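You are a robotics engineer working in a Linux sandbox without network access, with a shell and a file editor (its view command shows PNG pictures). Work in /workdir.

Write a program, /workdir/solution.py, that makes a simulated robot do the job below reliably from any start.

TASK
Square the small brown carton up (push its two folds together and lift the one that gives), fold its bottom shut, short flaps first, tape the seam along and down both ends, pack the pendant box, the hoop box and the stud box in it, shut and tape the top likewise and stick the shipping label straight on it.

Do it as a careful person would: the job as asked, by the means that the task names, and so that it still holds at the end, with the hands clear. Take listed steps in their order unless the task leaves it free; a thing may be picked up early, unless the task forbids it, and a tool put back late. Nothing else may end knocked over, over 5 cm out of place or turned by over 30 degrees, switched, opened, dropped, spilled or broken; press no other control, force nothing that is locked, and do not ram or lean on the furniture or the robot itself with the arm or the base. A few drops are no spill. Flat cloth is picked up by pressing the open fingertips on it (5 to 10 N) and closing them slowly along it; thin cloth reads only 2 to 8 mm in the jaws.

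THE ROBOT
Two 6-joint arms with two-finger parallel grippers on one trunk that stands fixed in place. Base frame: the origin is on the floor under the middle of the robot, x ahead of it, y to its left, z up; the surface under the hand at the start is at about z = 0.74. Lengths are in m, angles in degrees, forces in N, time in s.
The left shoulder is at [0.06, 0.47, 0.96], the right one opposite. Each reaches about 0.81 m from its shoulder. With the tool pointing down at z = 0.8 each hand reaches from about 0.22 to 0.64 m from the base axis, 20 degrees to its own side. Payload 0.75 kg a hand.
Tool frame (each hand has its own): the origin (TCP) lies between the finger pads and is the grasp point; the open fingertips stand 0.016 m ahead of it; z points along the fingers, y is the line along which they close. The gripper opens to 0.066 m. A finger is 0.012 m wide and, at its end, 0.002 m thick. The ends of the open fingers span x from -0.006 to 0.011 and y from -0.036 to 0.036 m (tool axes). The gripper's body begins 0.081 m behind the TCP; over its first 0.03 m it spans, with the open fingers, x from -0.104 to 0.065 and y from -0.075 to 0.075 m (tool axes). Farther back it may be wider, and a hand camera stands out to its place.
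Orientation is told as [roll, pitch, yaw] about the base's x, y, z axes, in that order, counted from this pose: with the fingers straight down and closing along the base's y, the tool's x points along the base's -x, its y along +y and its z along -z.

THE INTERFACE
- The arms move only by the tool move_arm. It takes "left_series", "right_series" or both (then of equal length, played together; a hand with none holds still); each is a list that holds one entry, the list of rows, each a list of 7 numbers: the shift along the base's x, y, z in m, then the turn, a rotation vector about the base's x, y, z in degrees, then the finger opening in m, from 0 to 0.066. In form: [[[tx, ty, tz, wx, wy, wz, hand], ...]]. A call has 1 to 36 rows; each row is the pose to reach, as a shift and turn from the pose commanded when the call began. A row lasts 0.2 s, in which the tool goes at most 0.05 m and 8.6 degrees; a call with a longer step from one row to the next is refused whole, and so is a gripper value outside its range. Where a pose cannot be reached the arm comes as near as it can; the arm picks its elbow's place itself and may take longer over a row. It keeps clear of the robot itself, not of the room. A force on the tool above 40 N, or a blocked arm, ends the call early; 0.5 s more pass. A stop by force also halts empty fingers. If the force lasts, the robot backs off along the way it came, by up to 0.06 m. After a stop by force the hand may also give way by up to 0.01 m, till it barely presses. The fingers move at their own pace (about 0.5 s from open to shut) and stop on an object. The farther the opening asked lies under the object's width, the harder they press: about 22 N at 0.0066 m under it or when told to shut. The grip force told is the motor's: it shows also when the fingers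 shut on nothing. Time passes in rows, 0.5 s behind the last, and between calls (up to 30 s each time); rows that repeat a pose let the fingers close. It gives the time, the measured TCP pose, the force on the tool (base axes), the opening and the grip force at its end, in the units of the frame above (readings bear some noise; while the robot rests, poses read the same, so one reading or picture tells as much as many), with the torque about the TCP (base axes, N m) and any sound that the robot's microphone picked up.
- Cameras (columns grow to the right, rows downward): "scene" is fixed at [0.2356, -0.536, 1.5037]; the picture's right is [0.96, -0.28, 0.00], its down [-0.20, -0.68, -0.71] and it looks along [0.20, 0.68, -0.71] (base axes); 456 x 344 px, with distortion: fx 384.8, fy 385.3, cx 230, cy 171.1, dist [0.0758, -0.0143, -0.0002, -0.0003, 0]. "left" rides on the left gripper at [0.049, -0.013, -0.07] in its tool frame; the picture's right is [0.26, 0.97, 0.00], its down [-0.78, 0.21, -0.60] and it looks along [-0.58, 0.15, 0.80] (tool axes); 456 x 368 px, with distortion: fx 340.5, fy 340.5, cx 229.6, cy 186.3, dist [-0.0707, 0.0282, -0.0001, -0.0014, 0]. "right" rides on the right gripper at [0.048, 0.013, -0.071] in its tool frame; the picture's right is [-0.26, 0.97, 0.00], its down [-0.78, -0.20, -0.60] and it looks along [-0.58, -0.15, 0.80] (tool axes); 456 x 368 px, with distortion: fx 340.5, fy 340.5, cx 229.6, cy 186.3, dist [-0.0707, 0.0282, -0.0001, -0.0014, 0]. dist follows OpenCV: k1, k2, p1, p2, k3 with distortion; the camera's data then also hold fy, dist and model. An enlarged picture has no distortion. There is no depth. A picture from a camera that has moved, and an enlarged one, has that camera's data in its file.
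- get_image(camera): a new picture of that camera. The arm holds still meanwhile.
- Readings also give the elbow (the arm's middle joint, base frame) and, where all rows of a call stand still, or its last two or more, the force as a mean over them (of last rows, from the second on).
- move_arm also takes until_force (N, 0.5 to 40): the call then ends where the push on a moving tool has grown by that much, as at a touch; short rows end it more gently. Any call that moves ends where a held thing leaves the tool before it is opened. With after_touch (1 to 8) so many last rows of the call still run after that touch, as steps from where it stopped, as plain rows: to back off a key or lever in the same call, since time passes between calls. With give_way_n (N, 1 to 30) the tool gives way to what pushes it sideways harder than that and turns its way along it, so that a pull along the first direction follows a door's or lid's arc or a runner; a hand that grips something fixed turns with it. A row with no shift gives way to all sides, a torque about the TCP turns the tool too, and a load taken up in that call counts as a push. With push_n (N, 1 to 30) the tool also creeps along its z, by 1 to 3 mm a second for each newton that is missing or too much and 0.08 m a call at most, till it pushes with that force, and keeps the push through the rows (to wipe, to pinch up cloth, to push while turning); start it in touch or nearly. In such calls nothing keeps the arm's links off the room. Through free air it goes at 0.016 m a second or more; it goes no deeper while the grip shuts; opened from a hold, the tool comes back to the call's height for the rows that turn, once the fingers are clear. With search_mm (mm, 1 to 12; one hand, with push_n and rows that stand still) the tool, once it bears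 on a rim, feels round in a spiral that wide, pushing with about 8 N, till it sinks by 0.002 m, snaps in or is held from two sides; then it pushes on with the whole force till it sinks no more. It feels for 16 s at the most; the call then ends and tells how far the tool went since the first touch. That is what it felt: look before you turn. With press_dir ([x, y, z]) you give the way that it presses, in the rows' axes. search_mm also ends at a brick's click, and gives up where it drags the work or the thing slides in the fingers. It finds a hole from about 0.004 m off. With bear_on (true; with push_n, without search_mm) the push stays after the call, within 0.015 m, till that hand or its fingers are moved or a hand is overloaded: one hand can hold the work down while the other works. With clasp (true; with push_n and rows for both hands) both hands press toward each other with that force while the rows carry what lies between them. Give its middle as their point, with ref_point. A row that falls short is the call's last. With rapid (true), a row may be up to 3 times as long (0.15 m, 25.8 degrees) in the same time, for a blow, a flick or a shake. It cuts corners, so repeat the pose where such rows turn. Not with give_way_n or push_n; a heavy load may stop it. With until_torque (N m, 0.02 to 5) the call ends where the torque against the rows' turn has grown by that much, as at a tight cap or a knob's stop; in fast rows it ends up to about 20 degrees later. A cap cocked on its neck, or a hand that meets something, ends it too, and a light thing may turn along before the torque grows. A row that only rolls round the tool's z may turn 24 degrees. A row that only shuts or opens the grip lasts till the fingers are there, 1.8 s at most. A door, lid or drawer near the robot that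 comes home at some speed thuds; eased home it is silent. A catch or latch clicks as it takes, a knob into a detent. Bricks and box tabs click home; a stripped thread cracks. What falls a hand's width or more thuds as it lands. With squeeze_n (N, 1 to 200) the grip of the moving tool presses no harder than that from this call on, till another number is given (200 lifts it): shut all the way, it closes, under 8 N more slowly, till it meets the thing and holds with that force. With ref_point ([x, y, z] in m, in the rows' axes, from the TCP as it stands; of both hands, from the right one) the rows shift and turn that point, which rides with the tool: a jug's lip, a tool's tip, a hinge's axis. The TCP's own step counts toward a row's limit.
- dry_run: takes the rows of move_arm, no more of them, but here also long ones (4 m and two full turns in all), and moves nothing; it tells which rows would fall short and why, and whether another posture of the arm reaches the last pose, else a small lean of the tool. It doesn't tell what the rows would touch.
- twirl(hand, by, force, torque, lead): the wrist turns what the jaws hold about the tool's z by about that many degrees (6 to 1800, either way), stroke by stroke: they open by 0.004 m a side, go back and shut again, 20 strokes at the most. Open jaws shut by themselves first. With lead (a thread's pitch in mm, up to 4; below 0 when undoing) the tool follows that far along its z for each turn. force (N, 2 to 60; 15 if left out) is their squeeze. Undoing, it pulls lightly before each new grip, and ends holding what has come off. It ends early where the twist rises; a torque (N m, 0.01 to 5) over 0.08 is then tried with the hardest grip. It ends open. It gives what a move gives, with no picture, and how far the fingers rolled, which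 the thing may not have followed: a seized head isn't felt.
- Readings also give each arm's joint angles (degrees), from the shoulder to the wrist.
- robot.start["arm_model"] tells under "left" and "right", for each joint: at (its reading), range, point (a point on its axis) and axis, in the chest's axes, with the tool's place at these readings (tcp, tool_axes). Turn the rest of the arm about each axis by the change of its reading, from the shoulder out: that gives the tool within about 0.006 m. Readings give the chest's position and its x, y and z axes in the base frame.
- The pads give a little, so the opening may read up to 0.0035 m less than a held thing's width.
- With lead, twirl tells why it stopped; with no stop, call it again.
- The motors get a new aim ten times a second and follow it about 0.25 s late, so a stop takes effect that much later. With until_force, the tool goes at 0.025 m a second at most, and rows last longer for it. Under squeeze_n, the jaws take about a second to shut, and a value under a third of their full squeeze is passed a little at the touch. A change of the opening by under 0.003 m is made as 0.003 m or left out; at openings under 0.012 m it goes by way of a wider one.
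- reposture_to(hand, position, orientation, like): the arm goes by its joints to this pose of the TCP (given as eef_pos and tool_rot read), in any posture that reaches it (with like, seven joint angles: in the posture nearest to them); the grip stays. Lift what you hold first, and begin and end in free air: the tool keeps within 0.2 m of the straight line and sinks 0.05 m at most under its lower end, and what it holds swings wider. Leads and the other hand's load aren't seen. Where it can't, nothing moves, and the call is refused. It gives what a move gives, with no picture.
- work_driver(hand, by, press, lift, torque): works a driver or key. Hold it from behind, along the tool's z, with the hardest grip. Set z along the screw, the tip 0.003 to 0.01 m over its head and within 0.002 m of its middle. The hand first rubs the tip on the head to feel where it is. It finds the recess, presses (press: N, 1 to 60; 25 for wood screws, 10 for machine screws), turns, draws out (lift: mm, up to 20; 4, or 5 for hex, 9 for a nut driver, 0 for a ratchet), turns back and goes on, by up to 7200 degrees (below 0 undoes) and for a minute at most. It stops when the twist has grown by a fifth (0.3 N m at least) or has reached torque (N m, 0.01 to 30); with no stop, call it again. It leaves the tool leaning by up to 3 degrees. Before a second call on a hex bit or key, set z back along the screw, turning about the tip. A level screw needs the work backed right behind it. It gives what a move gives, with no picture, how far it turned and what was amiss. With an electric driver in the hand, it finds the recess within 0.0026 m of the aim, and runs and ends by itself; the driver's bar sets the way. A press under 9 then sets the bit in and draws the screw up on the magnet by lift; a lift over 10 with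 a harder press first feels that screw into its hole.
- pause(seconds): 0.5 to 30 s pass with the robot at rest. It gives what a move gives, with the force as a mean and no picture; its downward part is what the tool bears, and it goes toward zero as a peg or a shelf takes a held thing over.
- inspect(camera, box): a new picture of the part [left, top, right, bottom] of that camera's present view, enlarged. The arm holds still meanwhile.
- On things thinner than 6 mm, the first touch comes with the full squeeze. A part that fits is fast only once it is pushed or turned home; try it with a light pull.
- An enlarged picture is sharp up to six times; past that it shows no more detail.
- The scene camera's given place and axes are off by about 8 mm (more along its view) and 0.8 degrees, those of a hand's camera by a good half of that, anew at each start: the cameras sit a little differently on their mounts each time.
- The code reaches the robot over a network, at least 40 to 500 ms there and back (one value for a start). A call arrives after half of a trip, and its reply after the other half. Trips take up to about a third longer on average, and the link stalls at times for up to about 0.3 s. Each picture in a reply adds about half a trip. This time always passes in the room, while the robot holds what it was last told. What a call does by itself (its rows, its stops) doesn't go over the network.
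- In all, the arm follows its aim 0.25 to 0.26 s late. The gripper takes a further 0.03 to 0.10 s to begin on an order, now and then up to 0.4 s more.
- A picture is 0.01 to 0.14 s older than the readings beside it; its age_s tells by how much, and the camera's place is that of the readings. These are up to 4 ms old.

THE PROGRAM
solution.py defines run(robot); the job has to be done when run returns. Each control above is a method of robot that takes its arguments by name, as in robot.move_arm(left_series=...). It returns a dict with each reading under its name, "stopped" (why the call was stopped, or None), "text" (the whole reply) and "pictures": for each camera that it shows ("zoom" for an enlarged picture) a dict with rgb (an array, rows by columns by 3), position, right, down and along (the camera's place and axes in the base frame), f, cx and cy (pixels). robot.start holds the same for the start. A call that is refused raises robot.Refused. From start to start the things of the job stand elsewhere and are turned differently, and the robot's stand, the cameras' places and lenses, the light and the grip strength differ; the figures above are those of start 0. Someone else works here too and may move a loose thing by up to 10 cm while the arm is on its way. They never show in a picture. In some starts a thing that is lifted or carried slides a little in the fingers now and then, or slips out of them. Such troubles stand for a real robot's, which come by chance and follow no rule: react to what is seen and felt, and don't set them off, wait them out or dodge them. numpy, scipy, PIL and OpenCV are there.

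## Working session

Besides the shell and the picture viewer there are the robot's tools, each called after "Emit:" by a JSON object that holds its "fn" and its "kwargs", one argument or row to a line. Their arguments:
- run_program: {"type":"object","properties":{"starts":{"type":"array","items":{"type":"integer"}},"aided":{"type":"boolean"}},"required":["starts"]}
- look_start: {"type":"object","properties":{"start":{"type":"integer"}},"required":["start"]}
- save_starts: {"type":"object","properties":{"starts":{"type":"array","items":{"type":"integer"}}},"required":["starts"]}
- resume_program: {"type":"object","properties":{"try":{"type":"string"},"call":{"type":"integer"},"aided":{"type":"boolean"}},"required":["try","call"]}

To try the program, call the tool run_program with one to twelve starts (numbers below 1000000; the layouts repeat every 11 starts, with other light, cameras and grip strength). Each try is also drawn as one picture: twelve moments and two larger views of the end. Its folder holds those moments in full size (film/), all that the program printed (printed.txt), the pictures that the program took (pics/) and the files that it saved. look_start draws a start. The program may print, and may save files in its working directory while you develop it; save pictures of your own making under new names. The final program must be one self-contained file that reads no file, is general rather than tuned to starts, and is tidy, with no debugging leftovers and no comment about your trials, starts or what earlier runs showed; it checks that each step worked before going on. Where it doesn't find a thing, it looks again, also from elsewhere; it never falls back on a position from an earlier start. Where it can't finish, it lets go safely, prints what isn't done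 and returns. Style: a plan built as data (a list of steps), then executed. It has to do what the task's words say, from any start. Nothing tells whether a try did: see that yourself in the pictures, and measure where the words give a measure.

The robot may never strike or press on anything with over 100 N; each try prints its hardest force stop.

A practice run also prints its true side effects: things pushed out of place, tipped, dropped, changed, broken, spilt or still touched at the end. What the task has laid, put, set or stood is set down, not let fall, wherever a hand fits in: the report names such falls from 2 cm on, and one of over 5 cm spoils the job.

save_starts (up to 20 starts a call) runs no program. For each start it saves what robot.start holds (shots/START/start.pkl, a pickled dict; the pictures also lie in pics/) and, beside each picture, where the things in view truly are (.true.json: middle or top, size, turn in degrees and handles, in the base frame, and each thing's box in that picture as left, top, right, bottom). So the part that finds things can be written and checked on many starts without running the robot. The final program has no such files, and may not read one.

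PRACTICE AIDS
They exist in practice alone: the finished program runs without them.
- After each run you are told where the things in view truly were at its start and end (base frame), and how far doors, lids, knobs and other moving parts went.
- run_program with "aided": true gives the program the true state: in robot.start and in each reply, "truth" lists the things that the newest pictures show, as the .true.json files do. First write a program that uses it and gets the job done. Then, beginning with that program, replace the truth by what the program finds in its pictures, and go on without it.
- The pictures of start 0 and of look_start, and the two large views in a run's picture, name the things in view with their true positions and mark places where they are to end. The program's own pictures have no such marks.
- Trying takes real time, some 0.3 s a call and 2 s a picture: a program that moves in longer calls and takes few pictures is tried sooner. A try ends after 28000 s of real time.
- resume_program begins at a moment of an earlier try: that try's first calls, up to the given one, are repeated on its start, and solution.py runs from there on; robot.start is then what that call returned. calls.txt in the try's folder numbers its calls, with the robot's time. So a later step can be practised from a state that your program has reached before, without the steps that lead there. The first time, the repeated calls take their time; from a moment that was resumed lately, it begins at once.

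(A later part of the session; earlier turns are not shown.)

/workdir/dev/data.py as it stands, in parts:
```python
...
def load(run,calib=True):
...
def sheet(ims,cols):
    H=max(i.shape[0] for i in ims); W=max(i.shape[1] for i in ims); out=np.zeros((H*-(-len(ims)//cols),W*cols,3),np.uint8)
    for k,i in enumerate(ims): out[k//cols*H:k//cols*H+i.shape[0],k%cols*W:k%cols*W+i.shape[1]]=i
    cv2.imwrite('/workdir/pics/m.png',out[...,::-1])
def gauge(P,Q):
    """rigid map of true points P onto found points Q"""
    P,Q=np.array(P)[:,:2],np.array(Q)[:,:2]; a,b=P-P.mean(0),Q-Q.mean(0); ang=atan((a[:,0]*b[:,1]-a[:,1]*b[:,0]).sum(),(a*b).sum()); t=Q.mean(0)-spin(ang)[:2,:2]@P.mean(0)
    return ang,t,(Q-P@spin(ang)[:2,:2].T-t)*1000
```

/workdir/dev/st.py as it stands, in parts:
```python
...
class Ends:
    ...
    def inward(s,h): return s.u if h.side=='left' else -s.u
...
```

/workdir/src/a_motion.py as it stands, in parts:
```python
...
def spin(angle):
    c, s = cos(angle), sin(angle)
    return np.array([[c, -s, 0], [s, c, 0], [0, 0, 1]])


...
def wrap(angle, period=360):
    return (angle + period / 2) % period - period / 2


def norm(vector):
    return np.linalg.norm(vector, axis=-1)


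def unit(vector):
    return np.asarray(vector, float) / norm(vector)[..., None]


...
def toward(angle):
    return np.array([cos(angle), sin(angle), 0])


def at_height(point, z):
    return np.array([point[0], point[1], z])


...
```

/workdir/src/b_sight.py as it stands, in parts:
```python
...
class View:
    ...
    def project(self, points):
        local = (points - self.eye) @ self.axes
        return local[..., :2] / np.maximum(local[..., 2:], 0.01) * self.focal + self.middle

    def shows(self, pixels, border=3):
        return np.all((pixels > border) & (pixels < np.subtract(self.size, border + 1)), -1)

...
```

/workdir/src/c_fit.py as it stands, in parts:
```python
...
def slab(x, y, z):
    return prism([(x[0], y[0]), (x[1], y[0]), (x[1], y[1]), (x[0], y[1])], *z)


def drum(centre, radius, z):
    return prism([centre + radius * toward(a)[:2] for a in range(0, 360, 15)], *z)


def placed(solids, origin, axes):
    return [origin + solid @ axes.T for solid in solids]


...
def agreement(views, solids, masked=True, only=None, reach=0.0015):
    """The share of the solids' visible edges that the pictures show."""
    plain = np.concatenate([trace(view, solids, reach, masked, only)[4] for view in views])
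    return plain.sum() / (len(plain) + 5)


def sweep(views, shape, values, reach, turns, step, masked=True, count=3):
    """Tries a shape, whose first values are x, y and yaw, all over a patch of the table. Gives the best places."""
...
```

```bash
cd /workdir; for f in x049 x055 x057 x065 x068 x fake data cal t5 t6; do echo "#### $f"; cat dev/$f.py; done; cat dev/show.sh dev/last.sh dev/mont.py
```

```text
#### x049
exec(open('/workdir/dev/x0.py').read())
def run(robot):
    B=Bot(robot); L,R=B.hands; restore(B,'044_start7','short')
    K=Rim(B,0.9035)
    F=lambda h,*a: flank(K.c+h.sign*-0.102*K.u,h.sign*K.u,heading(h.sign*K.u),*a,0.04)
    B.play({h:[F(h,0.05,-0.002,60)] for h in B.hands},step=0.006,swing=3)
    settle(B,{h:h.p for h in B.hands})
    B.go(L,F(L,0.045,0.025,66),F(L,0.03,0.05,70),step=0.012); B.fly(L,F(L,0.0,0.11,70)); K.look()
    def V(a,up=0,side=0.048): 
        A=frame(-UP+0.2*K.n,-K.n); return by_tip(K.c-0.067*K.u+arc(90-a,K.u,0.067)+side*K.n+(up+0.002)*UP,A,OPEN)
    T=[V(50,0.06,0.03),V(50,0.012),V(50),V(60),V(75),V(95)]
    B.travel(L,T,ignore=['carton']); B.fly(L,T[1]); print(L)
    B.go(L,*T[2:],step=0.005); print(L,R); true_carton(B,1)
    B.go(R,F(R,0.04,0.02,66),F(R,0.0,0.05,70),step=0.012); B.fly(R,F(R,-0.05,0.09,75)); K.look()
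    mark(B,'held'); pic(B,'left')
    E=lambda a,lean,*k: edge(K.c-0.077*K.n+0.004*UP+0.05*K.u,K.n,heading(K.n)+30,a,lean,0,*k)
    G=[E(0,88,0.03,0.04),E(0,88,0.02,0.01),E(0,88,0.003,0.01),E(22,88,-0.004),E(42,88,-0.005),E(58,82,-0.003),E(75,73),E(92,64),E(92,64)]
    B.travel(R,G,ignore=['carton']); B.fly(R,G[1]); B.go(R,*G[2:5],step=0.008); print(R,L); true_carton(B)
    if R.lag[2]>0.016: return
    B.fly(L,(L.p+0.105*UP-0.02*K.n,)); true_carton(B)
    track(B,{R:G[5:]},step=0.008,swing=3,say=1)
    K.look(); mark(B,'A')
    def V(a,off=0.007,up=0):
        A=frame(-UP+0.55*K.n,-K.n); return by_tip(K.c+0.077*K.n+(0.004+up)*UP+arc(90-a,-K.n,np.interp(a,[0,40],[0.06,0.055]))+arc(180-a,-K.n,off)-0.045*K.u,A,OPEN)
    T=[V(0,0.04,0.03),V(0,0.04),V(0,0.025),V(20,0.012),V(40),V(60,0.005),V(78,0.003),V(93,0.002),V(93,0.002)]
    B.fly(L,T[0]); B.fly(L,T[1]); print(L,L.q)
    track(B,{L:T[2:]},step=0.008,say=1,most=0.008)
    zoom(B,K.c+0.03*UP,0.22)
    B.go(L,V(70),V(50),V(35),V(35,0.01,0.05),step=0.015); true_carton(B)
    B.go(R,E(70,73),E(50,80),E(35,85),E(35,85,0.02),step=0.015); B.fly(R,E(35,85,0.04,0.08)); B.fly(L,(L.p+[0,0.2,0],));  true_carton(B)
    zoom(B,K.c+0.03*UP,0.22)
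    mark(B,'tent')
#### x055
exec(open('/workdir/dev/x0.py').read())
def run(robot):
    B=Bot(robot); L,R=B.hands; m=restore(B,'052_start7','ready'); t,Gt=m['t'],m['Gt']
    K=Rim(B,0.9035)
    def at(u,z,th,n=0): G=gun_axes(-K.u,th); return K.c+u*K.u+n*K.n+(0.006+z)*UP+G@(t-ROLLER),G@Gt
    B.hop(L,[q for q in L.postures(*at(0.145,0,8)) if q[4]>0][0]); B.fly(L,at(0.135,-0.018,8)); B.fly(L,at(0.128,-0.018,8)); print(L)
    def step(*a,look=0):
        B.go(L,*[at(*k) for k in a],step=0.005,swing=2); pic(B); c,G=true_gun(B,L.rot@Gt.T); r=c+G@ROLLER-K.c
        print(a[-1],'roller u %.4f n %.4f z %.4f'%(r@K.u,r@K.n,r[2]-0.006),'G',turn_of(G@gun_axes(-K.u,a[-1][2]).T).round(),L); true_carton(B,look=False)
        if look: zoom(B,K.c+a[-1][0]*0.8*K.u,0.09)
    B.go(R,(R.p-0.012*UP,),step=0.004); print(R)
    step((0.10,-0.018,8,0.012),(0.085,-0.018,8,0.022)); step((0.085,-0.004,9,0.022)); step((0.092,0.008,10,0.018)); step((0.094,0.014,12,0.01),look=1); step((0.09,0.005,13,0.008),(0.088,-0.012,14,0.005)); step((0.05,-0.014,22,0.005),look=1)
    mark(B,'ontop',t=t,Gt=Gt)
    B.go(R,(R.p+0.032*UP,),(R.p-0.1*K.n+0.032*UP+0.02*K.u,),step=0.012); B.go(R,(R.p+[0,-0.2,0],))
    step((0.0,-0.014,22),look=1); step((-0.07,-0.014,22),look=1)
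    mark(B,'mid',t=t,Gt=Gt)
#### x057
exec(open('/workdir/dev/x0.py').read())
def run(robot):
    B=Bot(robot); L,R=B.hands; m=restore(B,'055_start7','mid'); t,Gt=m['t'],m['Gt']
    K=Rim(B,0.9035)
    def at(u,z,th,n=0): G=gun_axes(-K.u,th); return K.c+u*K.u+n*K.n+(0.006+z)*UP+G@(t-ROLLER),G@Gt
    A=tilt(heading(-K.u),80,180); T=[by_tip(K.c+0.16*K.u-0.045*UP,A,OPEN),by_tip(K.c+0.107*K.u-0.045*UP,A,OPEN)]
    B.travel(R,T,ignore=['carton']); B.fly(R,(R.p,)); B.fly(R,T[1],step=0.01); print(R)
    B.fly(L,at(-0.055,0.04,22),step=0.01)
    goal=[q for q in L.postures(*at(-0.065,0.04,50)) if q[4]<0][0]; q0=L.q; rl=Gt.T@(ROLLER-t); P=K.c-0.06*K.u+0.046*UP
    for f in np.linspace(0,1,6)[1:]:
        q=q0+(goal-q0)*f
        def res(x): p,A=L.fk(np.r_[x,q[3:]]); return p+A@rl-P
        B.hop(L,np.r_[least_squares(res,q[:3]).x,q[3:]])
    def step(*a,look=0):
        B.go(L,*[at(*k) for k in a],step=0.005,swing=2); pic(B); c,G=true_gun(B,L.rot@Gt.T); r=c+G@ROLLER-K.c
        print(a[-1],'roller u %.4f n %.4f z %.4f'%(r@K.u,r@K.n,r[2]-0.006),'G',turn_of(G@gun_axes(-K.u,a[-1][2]).T).round(),L); true_carton(B,look=False)
        if look: zoom(B,K.c-0.09*K.u,0.09)
    B.fly(L,at(-0.065,0.03,55)); zoom(B,K.c-0.09*K.u,0.09)
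    step((-0.065,-0.014,55)); step((-0.1,-0.014,60),look=1); mark(B,'edge',t=t,Gt=Gt)
    step((-0.122,-0.008,63)); step((-0.122,-0.014,65)); step((-0.105,-0.03,65),look=1);  step((-0.095,-0.055,65),look=1); mark(B,'wall',t=t,Gt=Gt)
    step((-0.095,-0.055,55)); step((-0.095,-0.055,48)); step((-0.1,-0.055,42),look=1)
    step((-0.14,-0.055,45)); step((-0.18,-0.0,45),look=1)
#### x065
exec(open('/workdir/dev/x0.py').read())
def run(robot):
    B=Bot(robot); L,R=B.hands; restore(B,'061_start7','upright')
    B.travel(L,[(P3(0.36,0.38,1.0),DOWN)]); B.fly(R,(R.p+[0,-0.03,0.12],))
    def boxes():
        pic(B); pic(B,'right'); print('   ',[(k,np.round([(t['centre']-K.c)@K.u,(t['centre']-K.c)@K.n,t['centre'][2]],3).tolist(),round(t['yaw']),t['tilt']) for k,t in B.truth.items() if k in('stud box','pendant box')])
    K=Rim(B,0.83)
    for name,sg in (('stud box',1),('pendant box',-1)):
        B.travel(R,[(P3(0.3,-0.5,0.92),DOWN,OPEN)]); pic(B,'right'); t=B.truth[name]; p=at_height(t['centre'],0.772); A=tilt(wrap(t['yaw'],180),0)
        B.fly(R,(p+0.03*UP,A)); B.go(R,(p,),step=0.006); B.grip(R,0); p=P3(0.31,-0.4,0.772); B.fly(R,(R.p+0.015*UP,),(p+0.015*UP,),(None,tilt(90,0))); B.go(R,(p,),step=0.006); B.grip(R,OPEN); B.fly(R,(p+0.1*UP,))
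        pic(B,'right'); t=B.truth[name] if 'FAKE' not in globals() else dict(centre=p,yaw=90); y=wrap(t['yaw']-90,180)+90; p=at_height(t['centre'],0.774)+0.008*toward(y); A=tilt(y,22)
        B.fly(R,(p+0.03*UP,A)); B.fly(R,(p+0.02*UP,A),step=0.005); B.go(R,(p,),step=0.006); settle(B,{R:p}); B.grip(R,0); print(R)
        K.look(); A=tilt(heading(K.n),22); at=lambda u,z,w=None:(at_height(K.c+u*sg*K.u+0.028*K.n,z),A,w)
        B.fly(R,(p+0.195*UP,)); B.fly(R,at(0.013,0.97)); B.fly(R,at(0.013,0.92),step=0.015); B.fly(R,at(0.013,0.9),step=0.01);  B.fly(R,at(0.013,0.88),step=0.01); print(R,R.q)
        for z in (0.80,0.79,0.785): B.go(R,at(0.013,z),step=0.008); print(z,R); true_carton(B)
        boxes(); B.grip(R,OPEN); B.go(R,at(0.013,0.815),step=0.008); boxes(); B.fly(R,at(-0.015,0.815),step=0.008); B.grip(R,0.008); B.go(R,at(-0.017,0.785),at(-0.024,0.785),step=0.005); print(R)
        B.go(R,at(0.0,0.785,OPEN),at(0.011,0.785,OPEN),step=0.002); print(R); B.go(R,at(0,0.82),step=0.008); K.look(); boxes(); B.fly(R,at(0,0.95))
        B.fly(R,(P3(0.3,-0.3,0.95),))
    mark(B,'packed')
#### x068
exec(open('/workdir/dev/x0.py').read())
def run(robot):
    B=Bot(robot); L,R=B.hands; restore(B,'067_start7','laid')
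    K=Rim(B,0.9095)
    def label(look=0):
        zoom(B,K.c-0.038*K.n,0.11) if look else pic(B)
        t=B.truth['shipping label']; e=np.array(t['centre'])-K.c; print('   label u %.4f n %.4f'%(e@K.u,e@K.n),'yaw %.1f'%wrap(t['yaw']-heading(K.n),180),t['tilt'],t.get('foot_top_z'),R)
    def press(u,z,w=0.03): return by_tip(K.c-0.044*K.n+u*K.u+z*UP,tilt(heading(K.u),35,180),w)
    T=[press(-0.03,0.06),press(-0.03,0.015),press(-0.03,-0.015)]
    B.travel(L,T,ignore=['carton']); B.fly(L,T[1]); B.go(L,T[2],step=0.005); print(L)
    B.go(L,press(-0.03,0.01),press(0.003,0.01),step=0.01); B.go(L,press(0.003,-0.018),step=0.005); print(L); label(1)
    B.grip(R,0.012); label()
    for b in (0.008,0.008,0.014,0.02):
        B.shift(R,b*K.u,step=0.003); label(1)
    B.fly(R,(R.p+0.04*K.u+0.03*UP,)); label(1); true_carton(B)
    B.go(L,press(0.003,0.01),press(0.035,0.01),step=0.01); B.go(L,press(0.035,-0.018),step=0.005); print(L); B.go(L,press(0.035,0.02),step=0.01); B.fly(L,press(-0.1,0.1)); label(1)
    pic(B,'left')
#### x
PARK=np.array([-5.,-8,112,0,72,0])
LOOKS=[[82, -10, 138, -85, 57, -25], [28, 17, 82, 7, 76, -80], [25, 4, 96, 9, 57, -117], [6, 17, 97, -108, -88, -146], [6, -2, 140, 101, 69, 16], [87, 28, 80, 110, -64, 41], [86, 43, 61, 108, -93, 87], [85, -9, 139, 89, -64, 149], [51, 46, 37, 8, 86, 122], [59, 36, 58, -3, 81, 78]]
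def run(robot):
    B=Bot(robot); L,R=B.hands; D=[]
    B.blocks['things']=Block((0.6,0),(0.9,1.4),0.85); B.blocks['back']=Block((0.85,0),(0.56,1.4),1.1)
    call0=B.call
    def call(name,**a):
        r=call0(name,**a)
        if name in('get_image','inspect'): D.append(dict(cam=a['camera'],zoom=name=='inspect',pic=list(r['pictures'].values())[0],truth=r.get('truth'),last={k:v for k,v in B.last.items() if k not in('pictures','text','truth')}))
        return r
    B.call=call
    for h in B.hands: B.hop(h,h.q-[0,2,0,0,0,0]); B.move_joints(h,PARK); print(h,h.sag)
    E=Eyes(B); views=[E.zoom(np.array(p),0.17) for p in ((.42,-.1,.76),(.42,.15,.75),(.42,.4,.75),(.62,.2,.8))]
    for h in B.hands:
        for q in LOOKS: B.move_joints(h,np.array(q,float)); views.append(E.look(h))
        B.move_joints(h,PARK); E.look(h)
    for q in ([-3,10,95,0,75,0],[25,5,100,0,80,25]): B.move_joints(L,np.array(q,float)); E.look(L)
    pickle.dump(D,open('data.pkl','wb')); print(B.n,B.last['time_s'])
#### fake
"""runs dev/x.py against an ideal robot, to catch slips and reach errors: fake.py run markname"""
import sys,pickle,os,json,glob,copy
exec(open('/workdir/dev/aid.py').read())
os.chdir('/tmp')
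class Fake:
    class Refused(Exception): pass
    def __init__(s,run,name):
        k=int(run.split('start')[1]); s.start=pickle.load(open(f'/workdir/shots/{k}/start.pkl','rb')); s.B=Bot(s); s.S=dict(s.start); s.rows=0; s.calls=0; s.pics=0
        s.T={}
        for f in sorted(glob.glob(f'/workdir/shots/{k}/pics/*.true.json')):
            for t in json.load(open(f))['things']: s.T[t['name']]=t
        s.q={h.side:h.q_read for h in s.B.hands}; s.w={'left':.066,'right':.066}
        if name:
            d=pickle.load(open(f'/workdir/runs/{run}/mark_{name}.pkl','rb'))
            for h in s.B.hands: s.q[h.side]=d[h.side]['q']-d[h.side]['offset']; s.w[h.side]=d[h.side]['w']
            s.T={('small brown '+n if n.startswith('carton') else n):dict(t,name=('small brown '+n if n.startswith('carton') else n)) for n,t in d['truth'].items()}
        s.cmd={h.side:h.fk(s.q[h.side]) for h in s.B.hands}
        s.start=s.reply()
    def reply(s,**k):
        r=dict(s.S,stopped=None,text='',**k)
        for h in s.B.hands:
            p,A=h.fk(s.q[h.side]); r[h.side+'_eef_pos']=list(p); r[h.side+'_tool_rot']=list(Rotation.from_matrix(A@DOWN).as_euler('xyz',True))
            r[h.side+'_joint angles']=list(np.insert(s.q[h.side],2,0)); r[h.side+'_gripper_width']=s.w[h.side]
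        return r
    def move_arm(s,**a):
        s.calls+=1
        for h in s.B.hands:
            if h.side+'_series' in a:
                p0,A0=s.cmd[h.side]; rows=a[h.side+'_series'][0]; assert len(rows)<=36
                for r in rows:
                    pose=p0+r[:3],turn(r[3:6])@A0; qs=h.postures(*pose)
                    if qs:
                        q=min(qs,key=lambda q:abs(q-s.q[h.side]).max())
                        if abs(q-s.q[h.side]).max()>30: print('   ! jump',h.side,s.q[h.side].round(),q.round())
                        s.q[h.side]=q
                    else: print('   ! no ik',h.side,pose[0])
                s.cmd[h.side]=pose; s.w[h.side]=r[6]
        s.rows+=len(rows); return s.reply()
    def reposture_to(s,hand,position,orientation,like):
        s.calls+=1; h=s.B.hands[hand=='right']; s.q[hand]=np.delete(like,2); s.cmd[hand]=h.fk(s.q[hand]); return s.reply()
    def pause(s,seconds): return s.reply()
    def get_image(s,camera): s.pics+=1; return {'text':'','pictures':{camera:s.S['pictures'][camera]},'truth':list(s.T.values())}
    def inspect(s,camera,box): r=s.get_image(camera); r['pictures']={'zoom':r['pictures'][camera]}; return r
F=Fake(sys.argv[1],sys.argv[2] if len(sys.argv)>2 else None); FAKE=True
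exec(open('/workdir/dev/x.py').read())
run(F); print('calls',F.calls,'rows',F.rows,'pics',F.pics)
#### data
"""loads the pictures of a run's data.pkl as views"""
import time,os
exec(open('/workdir/dev/aid.py').read())
class R_: pass
def load(run,calib=True):
    D=pickle.load(open(f'/workdir/runs/{run}/data.pkl','rb')); r=R_(); r.start=pickle.load(open('/workdir/shots/7/start.pkl','rb')); B=Bot(r); V=[]; T={}
    for d in D:
        B.last=d['last']; v=View(d['pic'],{'scene':None,'left':B.left,'right':B.right}[d['cam']]).place(np.zeros(30)); v.zoom=d['zoom']; v.truth={t['name'].replace('small brown ',''):t for t in d['truth'] or []}; V.append(v); T.update(v.truth)
    f=f'/workdir/runs/{run}/errors.pkl'
    if calib and os.path.exists(f):
        e=pickle.load(open(f,'rb'))[0]
        for v in V: v.place(e)
    return B,V,T
def draw(v,solids,masked=True,scale=2):
    im=cv2.resize(v.rgb,None,fx=scale,fy=scale,interpolation=cv2.INTER_CUBIC)
    if masked: im[cv2.resize(v.arms.astype(np.uint8),None,fx=scale,fy=scale)>0,2]=130
    e,px,ac,off,pl=trace(v,solids,0.0015,masked)
    for p,s in zip(px,pl): cv2.circle(im,tuple(int(round(16*k)) for k in (p+.5)*scale-.5),20,(0,255,0) if s>.5 else (255,0,255),-1,cv2.LINE_AA,4)
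    return im
def sheet(ims,cols):
    H=max(i.shape[0] for i in ims); W=max(i.shape[1] for i in ims); out=np.zeros((H*-(-len(ims)//cols),W*cols,3),np.uint8)
    for k,i in enumerate(ims): out[k//cols*H:k//cols*H+i.shape[0],k%cols*W:k%cols*W+i.shape[1]]=i
    cv2.imwrite('/workdir/pics/m.png',out[...,::-1])
def gauge(P,Q):
    """rigid map of true points P onto found points Q"""
    P,Q=np.array(P)[:,:2],np.array(Q)[:,:2]; a,b=P-P.mean(0),Q-Q.mean(0); ang=atan((a[:,0]*b[:,1]-a[:,1]*b[:,0]).sum(),(a*b).sum()); t=Q.mean(0)-spin(ang)[:2,:2]@P.mean(0)
    return ang,t,(Q-P@spin(ang)[:2,:2].T-t)*1000
#### cal
exec(open('/workdir/dev/data.py').read())
for run in sys.argv[1:]:
    B,V,T=load(run,False); t=time.time(); e,P,n=adjust(V[1:15]+V[16:26],np.zeros(30)); pickle.dump((e,P),open(f'/workdir/runs/{run}/errors.pkl','wb'))
    print(run,'%.1fs'%(time.time()-t),n.tolist(),len(P)); print('  scene',e[:6],'\n  L',e[6:18],'\n  R',e[18:])
    h,b=np.histogram(P[:,2],np.arange(0.72,0.83,0.002)); print('  z',{round(x+.001,3):c for x,c in zip(b.tolist(),h.tolist()) if c>8})
#### t5
exec(open('/workdir/dev/data.py').read())
ims=[]
for run in sys.argv[1:]:
    B,V,T=load(run); P,Q=[],[]; W=V[1:]
    def do(name,shape,g,spread,masked=True):
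        t=time.time(); vs=[v for v in W if v.shows(v.project(at_height(g,TABLE)),40)]
        x,a=best_fit(vs,shape,sweep(vs[:4],shape,np.array(g),0.024,np.arange(-6,7,2.),0.004,masked,2),spread,masked); P.append(g[:2]); Q.append(x[:2])
        one=np.array([fit([v],shape,x,spread,masked)[:3]-x[:3] for v in vs])*[1000,1000,1]
        print(name,x,'dyaw %.1f agree %.2f'%(x[2]-g[2],a),len(vs),'single-view sd',one.std(0).round(1),'first',one[0].round(1),'%.1fs'%(time.time()-t)); return x,vs
    S=[.01,.01,5]
    for n in ('pendant box','hoop box','stud box'): x,vs=do(n,box_shape,[*T[n]['centre'][:2],T[n]['yaw']],S,False)
    t=T['shipping label']; x,vs=do('label',label_shape,[*t['centre'][:2],t['yaw']+90],S,False); ims.append(draw(vs[3],feeder_shape(x),False,1.4))
    t=T['carton inside']; x,vs=do('blank',lying_carton,[*(t['top']+0.04*toward(t['yaw']+90))[:2],t['yaw'],2],S+[0]); ims.append(draw(V[2],lying_carton(x),True,1.4))
    t=T['red tape gun']; x,vs=do('gun',gun_shape,[*t['centre'][:2],t['yaw']],S); ims.append(draw(V[3],gun_shape(x),True,1.4))
    a,t,r=gauge(P,Q); print(run,'gauge',a,t,r.round(1).tolist())
sheet(ims,3)
#### t6
exec(open('/workdir/dev/data.py').read())
for run in sys.argv[1:]:
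    B,V,T=load(run); W=V[1:]; print(run)
    g=np.array([(x,y,0) for x in np.linspace(-1,1,9) for y in np.linspace(-1,1,7)])
    pts={n:np.array(T[n]['centre'])+0.017*UP+(g*[.03,.018,0])@spin(T[n]['yaw']).T for n in ('pendant box','hoop box','stud box')}
    t=T['shipping label']; pts['label']=t['centre']+(g*[.02,.035,0])@spin(t['yaw']).T
    t=T['red tape gun']; pts['hub']=t['centre']+(HUB+0.026*UP+g*.02)@spin(t['yaw']).T
    t=T['carton inside']; pts['card']=at_height(t['top'],.75)+g*.06
    pts['dummy']=np.zeros((1,3))
    for cam in (None,B.left,B.right):
        print(' ',cam and cam.side,'wood',np.median([v.tones[0,0]-v.hues[0,0] for v in W if v.hand is cam],0))
        for n,P in pts.items():
            H=np.array([np.median(v.at(v.hues,v.project(P)),0) for v in W if v.hand is cam and v.shows(v.project(P)).all()])
            if len(H): print('     ',n[:7],np.median(H,0).round(2),end='')
        print()
#!/bin/bash
# show.sh cols scale [grep pattern] [max]
D=$(ls -d /workdir/runs/* | tail -1); python3 /workdir/dev/mont.py $1 $2 $(ls $D/pics/*.png | grep -v /000_ | grep -E "${3:-.}" | ${4:-head -20})
#!/bin/bash
D=$(ls -d /workdir/runs/* | tail -1); cut -c1-${2:-190} $D/printed.txt | tail -${1:-60}
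import sys,glob
from PIL import Image, ImageDraw
def mont(fs,cols=3,out='/workdir/pics/m.png',scale=1.0):
    ims=[Image.open(f).convert('RGB') for f in fs]
    W=int(max(i.width for i in ims)*scale);H=int(max(i.height for i in ims)*scale)
    cols=min(cols,len(ims))
    im=Image.new('RGB',(W*cols,H*((len(ims)+cols-1)//cols)))
    for k,(f,i) in enumerate(zip(fs,ims)):
        i=i.resize((int(i.width*scale),int(i.height*scale)),Image.LANCZOS)
        ImageDraw.Draw(i).text((3,3),f.split('/')[-1][:-4],fill=(255,255,0))
        im.paste(i,((k%cols)*W,(k//cols)*H))
    im.save(out)
if __name__=='__main__':
    mont(sys.argv[3:],int(sys.argv[1]),scale=float(sys.argv[2]))
```

View /workdir/start0/pics/000_scene.png

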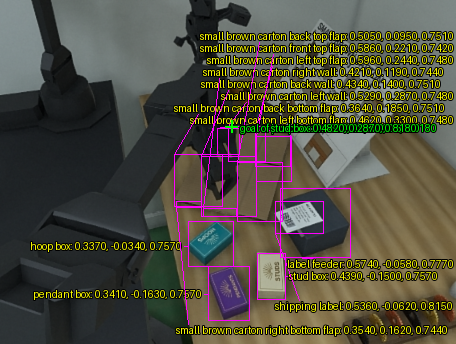

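```bash
cd /workdir; cat > dev/lay.py <<'E'
import json,glob,numpy as np
for k in range(11):
    T={}
    for f in sorted(glob.glob(f'shots/{k}/pics/*.true.json')):
        for t in json.load(open(f))['things']: T[t['name'].replace('small brown ','')]=t
    s=f'{k}: '
    for n,t in T.items():
        if n.startswith('carton') and n!='carton inside' or n.startswith('goal'): continue
        c=t.get('centre',t.get('top'))
        s+=f"{n.split()[0][:5]}{n.split()[-1][:1]}({c[0]:.2f},{c[1]:.2f},{t.get('yaw',0):.0f}) "
    print(s)
    if k==7: print({n:(t.get('size')) for n,t in T.items() if 'size' in t})
E
python3 dev/lay.py; python3 dev/mont.py 4 0.85 $(for k in 0 1 2 3 4 5 6 7 8 9 10; do ls shots/$k/pics/*scene.png; done)
```

```text
0: pendab(0.34,-0.16,95) cartoi(0.48,0.29,-123) hoopb(0.34,-0.03,-151) studb(0.44,-0.15,72) shippl(0.54,-0.06,-85) labelf(0.57,-0.06,-85) 
1: pendab(0.27,-0.02,99) cartoi(0.38,0.25,-82) hoopb(0.38,-0.13,-95) studb(0.27,-0.16,151) shippl(0.54,-0.10,-77) labelf(0.57,-0.10,-77) 
2: pendab(0.48,-0.17,6) cartoi(0.41,0.23,-64) hoopb(0.35,0.02,-90) studb(0.54,-0.06,-76) shippl(0.62,-0.08,-91) labelf(0.66,-0.08,-91) 
3: pendab(0.30,-0.07,21) cartoi(0.49,0.29,-127) hoopb(0.43,-0.07,-76) studb(0.53,-0.07,97) shippl(0.61,-0.04,-96) 
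4: pendab(0.44,0.08,13) cartoi(0.39,0.39,-127) hoopb(0.29,-0.03,49) studb(0.48,-0.11,145) shippl(0.59,0.05,-101) redg(0.40,0.60,10) blackp(0.51,-0.21,-90) 
5: pendab(0.28,-0.09,-120) cartoi(0.28,0.28,-90) hoopb(0.41,-0.11,-145) studb(0.50,0.13,129) shippl(0.51,-0.05,-90) labelf(0.55,-0.05,-90) coppep(0.53,-0.32,-90) 
6: pendab(0.33,-0.15,-89) cartoi(0.46,0.24,-84) hoopb(0.52,-0.03,5) studb(0.41,-0.19,-104) shippl(0.62,-0.08,-106) blackp(0.56,-0.32,-90) goldp(0.59,-0.32,-90) 
7: pendab(0.26,-0.04,0) cartoi(0.33,0.28,-90) hoopb(0.55,0.08,-180) studb(0.41,-0.15,34) shippl(0.56,-0.05,-90) 
{'pendant box': [0.09, 0.055, 0.034], 'carton inside': [0.188, 0.138], 'hoop box': [0.09, 0.055, 0.034], 'stud box': [0.09, 0.055, 0.034], 'shipping label': [0.06, 0.09, 0.0]}
8: pendab(0.27,0.06,78) cartoi(0.35,0.36,-97) hoopb(0.38,-0.04,11) studb(0.58,0.18,-147) shippl(0.58,0.04,-86) 
9: pendab(0.39,0.04,-158) cartoi(0.35,0.35,-92) hoopb(0.36,-0.09,152) studb(0.54,-0.01,48) shippl(0.66,0.08,-90) 
10: pendab(0.35,0.07,19) cartoi(0.29,0.18,8) hoopb(0.24,-0.11,-96) studb(0.40,-0.04,-25) shippl(0.57,-0.02,-106) blackp(0.46,-0.32,-90) labelf(0.61,-0.03,-106) redg(0.35,0.50,10) 
```

View /workdir/pics/m.png

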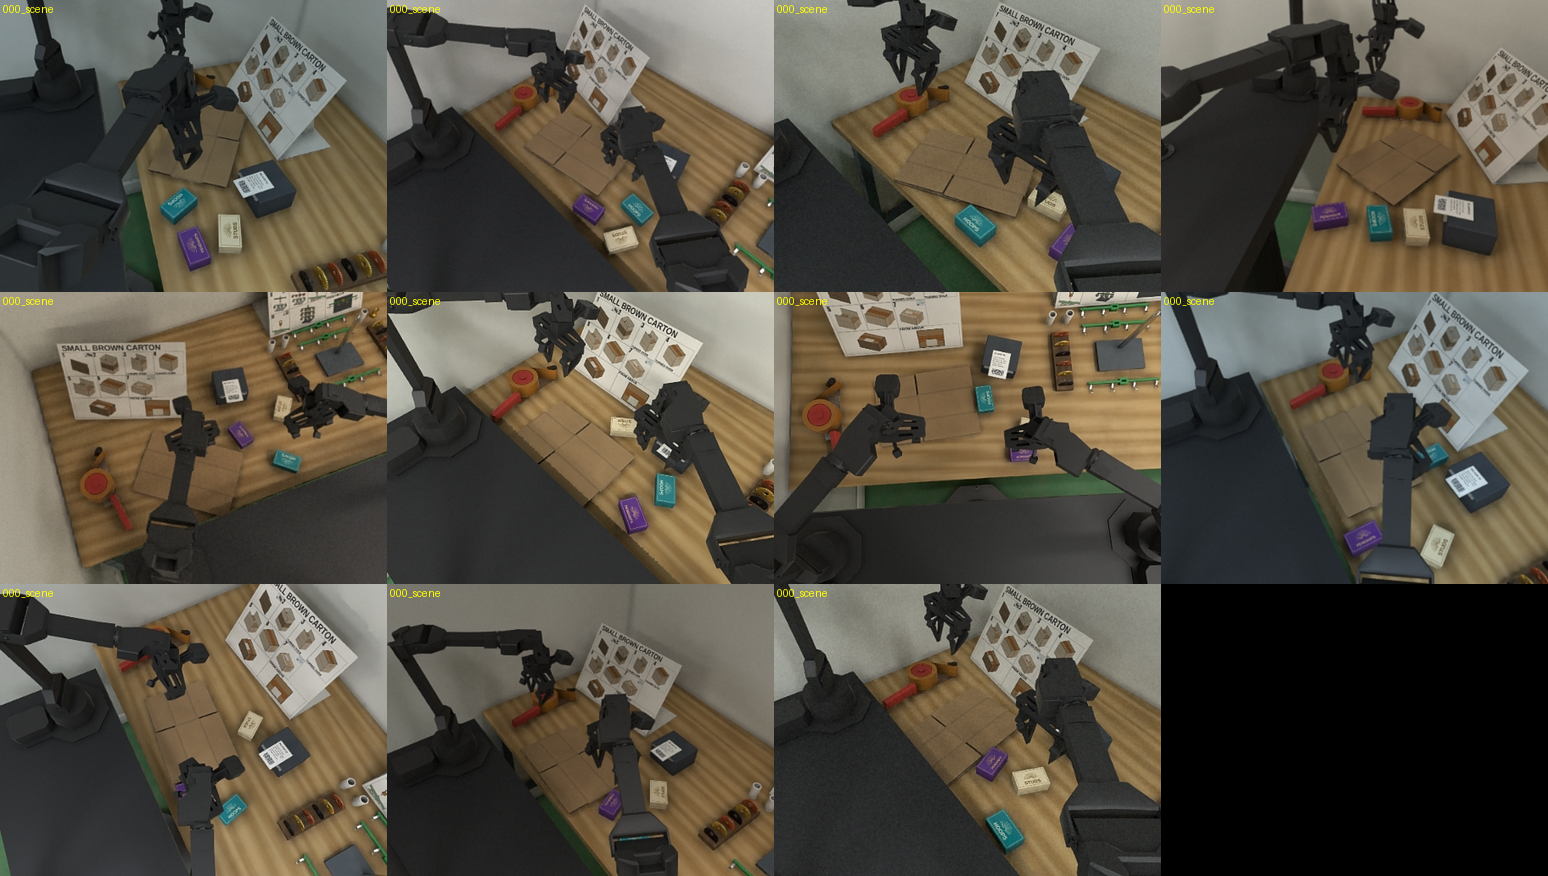

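```bash
cd /workdir; cat > src/d_things.py <<'E'


# ---------------------------------------------------------------- the things of the job

HALF_LONG, HALF_WIDE, CARD = 0.1, 0.075, 0.004      # the carton's inside, and its card
LONG_RIM, SHORT_RIM, FLAP = 0.0457, 0.0418, 0.076   # the hinges' distance from the middle, and the flaps' length
BOX = np.array([0.09, 0.055, 0.034])
LABEL, LABEL_LEVEL = np.array([0.09, 0.06]), TABLE + 0.075
BOX_HUES = {'pendant box': (-0.17, 0.13, -0.87), 'hoop box': (-0.06, -0.85, -0.37), 'stud box': (0.52, -0.12, -0.17)}
WHITE, RED, WOOD = (0.6, -0.19, -0.32), (-0.3, 0.72, -0.24), (0, 0, 0)
CELL = 0.005
GRID = np.stack(np.meshgrid(np.arange(0.14, 0.8, CELL), np.arange(-0.75, 0.75, CELL), [0], indexing='ij'), -1)[:, :, 0]

# The tape gun's axes start at its hub: x from the handle to the nose, z up as it lies on the table.
ROLLER, HANDLE, GUN_LEVEL = np.array([0.1075, -0.06, 0]), np.array([-0.0835, -0.027, 0]), TABLE + 0.029
GUN = [slab((-0.187, -0.0585), (-0.038, -0.016), (-0.015, 0.015)), drum(np.zeros(2), 0.054, (-0.024, 0.024)),
       drum(np.zeros(2), 0.038, (0.024, 0.026)), drum(ROLLER[:2], 0.0125, (-0.024, 0.026))]


def carton_solids(corner, folds, lower):
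    """The walls, the flaps above and, if they stand out, those below. x runs along the carton and z through it.
    Walls and folds go left, right, near, far."""
    long, wide = HALF_LONG * X, HALF_WIDE * toward(corner)
    walls, above, below = [], [], []
    for middle, along, rim, fold in zip((-long, long, -wide, wide), (wide, wide, long, long),
                                        (SHORT_RIM, SHORT_RIM, LONG_RIM, LONG_RIM), folds):
        out = np.cross(unit(along), UP)
        out *= np.sign(out @ middle)
        half, middle, across = norm(along), middle + CARD / 2 * out, (-CARD / 2, CARD / 2)
        walls += placed([slab((-half, half), across, (-rim, rim))], middle, np.c_[unit(along), out, UP])
        flap = [slab((0.002 - half, half - 0.002), across, (0, FLAP))]
        above += placed(flap, middle + rim * UP, np.c_[unit(along), arc(fold, out, 1), arc(90 + fold, out, 1)])
        below += placed(flap, middle - rim * UP, np.c_[unit(along), out, -UP]) if lower else []
    return walls + above + below


def likeness(views, points, hue, masked=False):
    """How much the pictures show a hue at each of the points, from 0 to 1."""
    total = seen = 0
    for view in views:
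        pixels = view.project(points)
        valid = view.shows(pixels) & ~(masked & view.at(view.arms, pixels))
        total, seen = total + valid * np.exp(-norm((view.at(view.hues, pixels) - hue) / (0.45, 0.22, 0.22)) ** 2), seen + valid
    return total / (seen + 0.3)


def peaks(image, count):
    """The places on the table at which a map is strongest."""
    image = cv2.blur(image, (11, 11))
    for _ in range(count):
        place = GRID[np.unravel_index(image.argmax(), image.shape)]
        image[norm(GRID - place) < 0.05] = 0
        yield place


class Thing:
    """Something to be found in pictures. Its values begin with x, y and yaw."""
    level, hue, patch = TABLE, None, None   # the height, hue and half size of a plain part round its origin
    radius, masked, enough = 0.09, False, 0.3
    spread, turns = [0.01, 0.01, 5], np.arange(0, 180, 6.0)

    def __init__(self, name):
        self.name, self.values = name, np.zeros(len(self.spread))

    @property
    def centre(self):
        return at_height(self.values, self.level)

    @property
    def axes(self):
        return spin(self.values[2])

    def facing(self, views, point):
        """The views that show a point best."""
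        views = [view for view in views if view.shows(view.project(point), 15)]
        return sorted(views, key=lambda view: norm(view.project(point) - np.divide(view.size, 2)))[:6]

    def score(self, views, values):
        score = agreement(views, self.shape(values), self.masked)
        if self.hue is not None:
            spots = np.array(list(itertools.product(*np.outer(self.patch, np.linspace(-1, 1, 7)), [0])))
            points = at_height(values, self.level) + spots @ spin(values[2]).T
            score *= min(1, 3.5 * likeness(views, points, self.hue).mean())
        return score

    def best(self, views, values, reach, turns, step, count=2):
        views = self.facing(views, at_height(values, self.level))
        fits = [fit(views, self.shape, guess, self.spread, self.masked)
                for guess in sweep(views, self.shape, values, reach, turns, step, self.masked, count if views else 0)]
        return max([(self.score(views, found), found) for found in fits], key=lambda pair: pair[0], default=(0, values))

    def accept(self, *results):
        self.quality, values = max(results, key=lambda pair: pair[0])
        if self.quality >= self.enough:
            self.values = values
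        return self.quality >= self.enough

    def refine(self, views):
        """Finds it near where it was."""
        return self.accept(self.best(views, self.values, 0.021, np.arange(-9, 10, 3.0), 0.003))

    def search(self, views):
        """Finds it anywhere."""
        places = peaks(likeness(views, GRID + self.level * UP, self.hue), 4)
        return self.accept(*[self.best(views, at_height(place, 0), 0.024, self.turns, 0.004) for place in places])


class Box(Thing):
    level, patch = LID, (0.038, 0.021)

    def __init__(self, name):
        super().__init__(name)
        self.hue = BOX_HUES[name]

    def shape(self, values):
        return placed([slab(*np.outer(BOX, [-0.5, 0.5]))], at_height(values, LID - BOX[2] / 2), spin(values[2]))


class Label(Thing):
    """The label on its feeder; its yaw points from the free end inward."""
    level, hue, patch, radius, turns = LABEL_LEVEL, WHITE, (0.04, 0.026), 0.11, np.arange(-60, 61, 5.0)

    @property
    def tip(self):
        return self.centre - LABEL[0] / 2 * self.axes[:, 0]

    def shape(self, values):
        solids = [slab(*np.outer(LABEL, [-0.5, 0.5]), (-0.0005, 0)),
                  slab((-0.021, 0.097), (-0.06, 0.06), (TABLE - LABEL_LEVEL, -0.001))]
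        return placed(solids, at_height(values, LABEL_LEVEL), spin(values[2]))


class Gun(Thing):
    level, hue, patch, radius, masked, turns = GUN_LEVEL + 0.026, RED, (0.024, 0.024), 0.17, True, np.arange(-180, 180, 5.0)

    def shape(self, values):
        return placed(GUN, at_height(values, GUN_LEVEL), spin(values[2]))


class Blank(Thing):
    """The carton on its side: x, y and yaw of the wall on the table, and the angle at which the next one rises."""
    radius, masked, spread = 0.23, True, [0.01, 0.01, 5, 0]

    def shape(self, values):
        axes = np.c_[toward(values[2]), UP, toward(values[2] - 90)]
        middle = at_height(values, TABLE + CARD) + axes @ (HALF_WIDE * toward(values[3]))
        return placed(carton_solids(values[3], np.zeros(4), True), middle, axes)

    def search(self, views):
        def outline(values):
            return placed([slab((-0.177, 0.177), (-0.12, 0.12), (0, 2 * CARD))], at_height(values, TABLE), spin(values[2]))

        patch, results = np.array([0.42, 0.15, 0]), []
        for x, y, yaw in sweep(views, outline, patch, 0.24, np.arange(0, 180, 3.0), 0.008, count=4):
            for way in (yaw, yaw - 180):
                guess = np.r_[[x, y] - HALF_WIDE * toward(way)[:2], way, 2]
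                results.append(self.best(views, guess, 0.009, np.arange(-3, 4, 1.5), 0.003, 1))
        return self.accept(*results)


def table_edge(wood):
    """How far ahead of the robot the table begins, given a map of where wood shows."""
    profile = np.percentile(wood[:45, 40:200], 70, axis=1)
    return GRID[np.flatnonzero(profile < 0.5 * np.median(profile[-8:])).max(initial=0), 0, 0]
E
cat > dev/t5.py <<'E'
exec(open('/workdir/dev/data.py').read())
ims=[]
for run in sys.argv[1:]:
    B,V,T=load(run); P,Q=[],[]; W=V[1:]; s=''
    def do(th,g,per):
        t=time.time(); ok=th.search(W); P.append(g[:2]); Q.append(th.values[:2]); global s
        s+=f" | {th.name[:5]} {'' if ok else 'FAIL'} q{th.quality:.2f} dyaw {wrap(th.values[2]-g[2],per):.1f} {time.time()-t:.0f}s"
    for n in BOX_HUES: do(Box(n),[*T[n]['centre'][:2],T[n]['yaw']],180)
    t=T['shipping label']; do(Label('label'),[*t['centre'][:2],t['yaw']+90],360)
    t=T['carton inside']; do(Blank('blank'),[*(t['top']+0.04*toward(t['yaw']+90))[:2],t['yaw'],2],360)
    t=T['red tape gun']; do(Gun('gun'),[*(t['centre']+spin(t['yaw'])@[.0335,.01,0])[:2],t['yaw']],360)
    a,t,r=gauge(P,Q); wood=likeness(W,GRID+TABLE*UP,WOOD,True); print(run,s,'\n   gauge %.1f'%a,t,norm(r).round(1).tolist(),'edge',table_edge(wood).round(3))
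    im=np.dstack([wood*255]*3).astype(np.uint8); im=cv2.resize(im,None,fx=2,fy=2,interpolation=0)
    for p in pickle.load(open(f'/workdir/runs/{run}/errors.pkl','rb'))[1]:
        if p[2]>TABLE+.09: cv2.circle(im,(int((p[1]+.75)*400),int((p[0]-.14)*400)),1,(255,int(np.clip((p[2]-.83)*1200,0,255)),0),-1)
    ims.append(im[::-1,::-1])
sheet(ims,2)
E
python3 dev/t5.py 069_start{0,3,4}
```

```text
069_start0  | penda  q0.84 dyaw -0.8 5s | hoop   q0.75 dyaw 0.7 5s | stud   q0.76 dyaw -0.9 5s | label  q0.59 dyaw -0.6 6s | blank  q0.52 dyaw 0.1 46s | gun  q0.76 dyaw -0.4 10s 
   gauge -0.4 [0.005 0.002] [1.4, 0.2, 1.2, 1.2, 1.8, 1.9] edge 0.25
069_start3  | penda  q0.78 dyaw 1.2 5s | hoop   q0.81 dyaw -0.4 4s | stud   q0.78 dyaw -0.0 4s | label  q0.64 dyaw -0.4 5s | blank  q0.47 dyaw 0.0 45s | gun  q0.75 dyaw -0.2 12s 
   gauge -0.2 [-0.004  0.003] [1.4, 0.8, 0.9, 2.0, 1.7, 0.7] edge 0.245
069_start4  | penda  q0.82 dyaw -0.7 5s | hoop   q0.72 dyaw -0.3 5s | stud   q0.83 dyaw -0.3 5s | label  q0.56 dyaw 1.1 4s | blank  q0.55 dyaw -0.2 45s | gun  q0.78 dyaw 0.9 6s 
   gauge -0.4 [-0.002  0.002] [0.5, 0.6, 1.5, 3.1, 0.2, 0.9] edge 0.2
```

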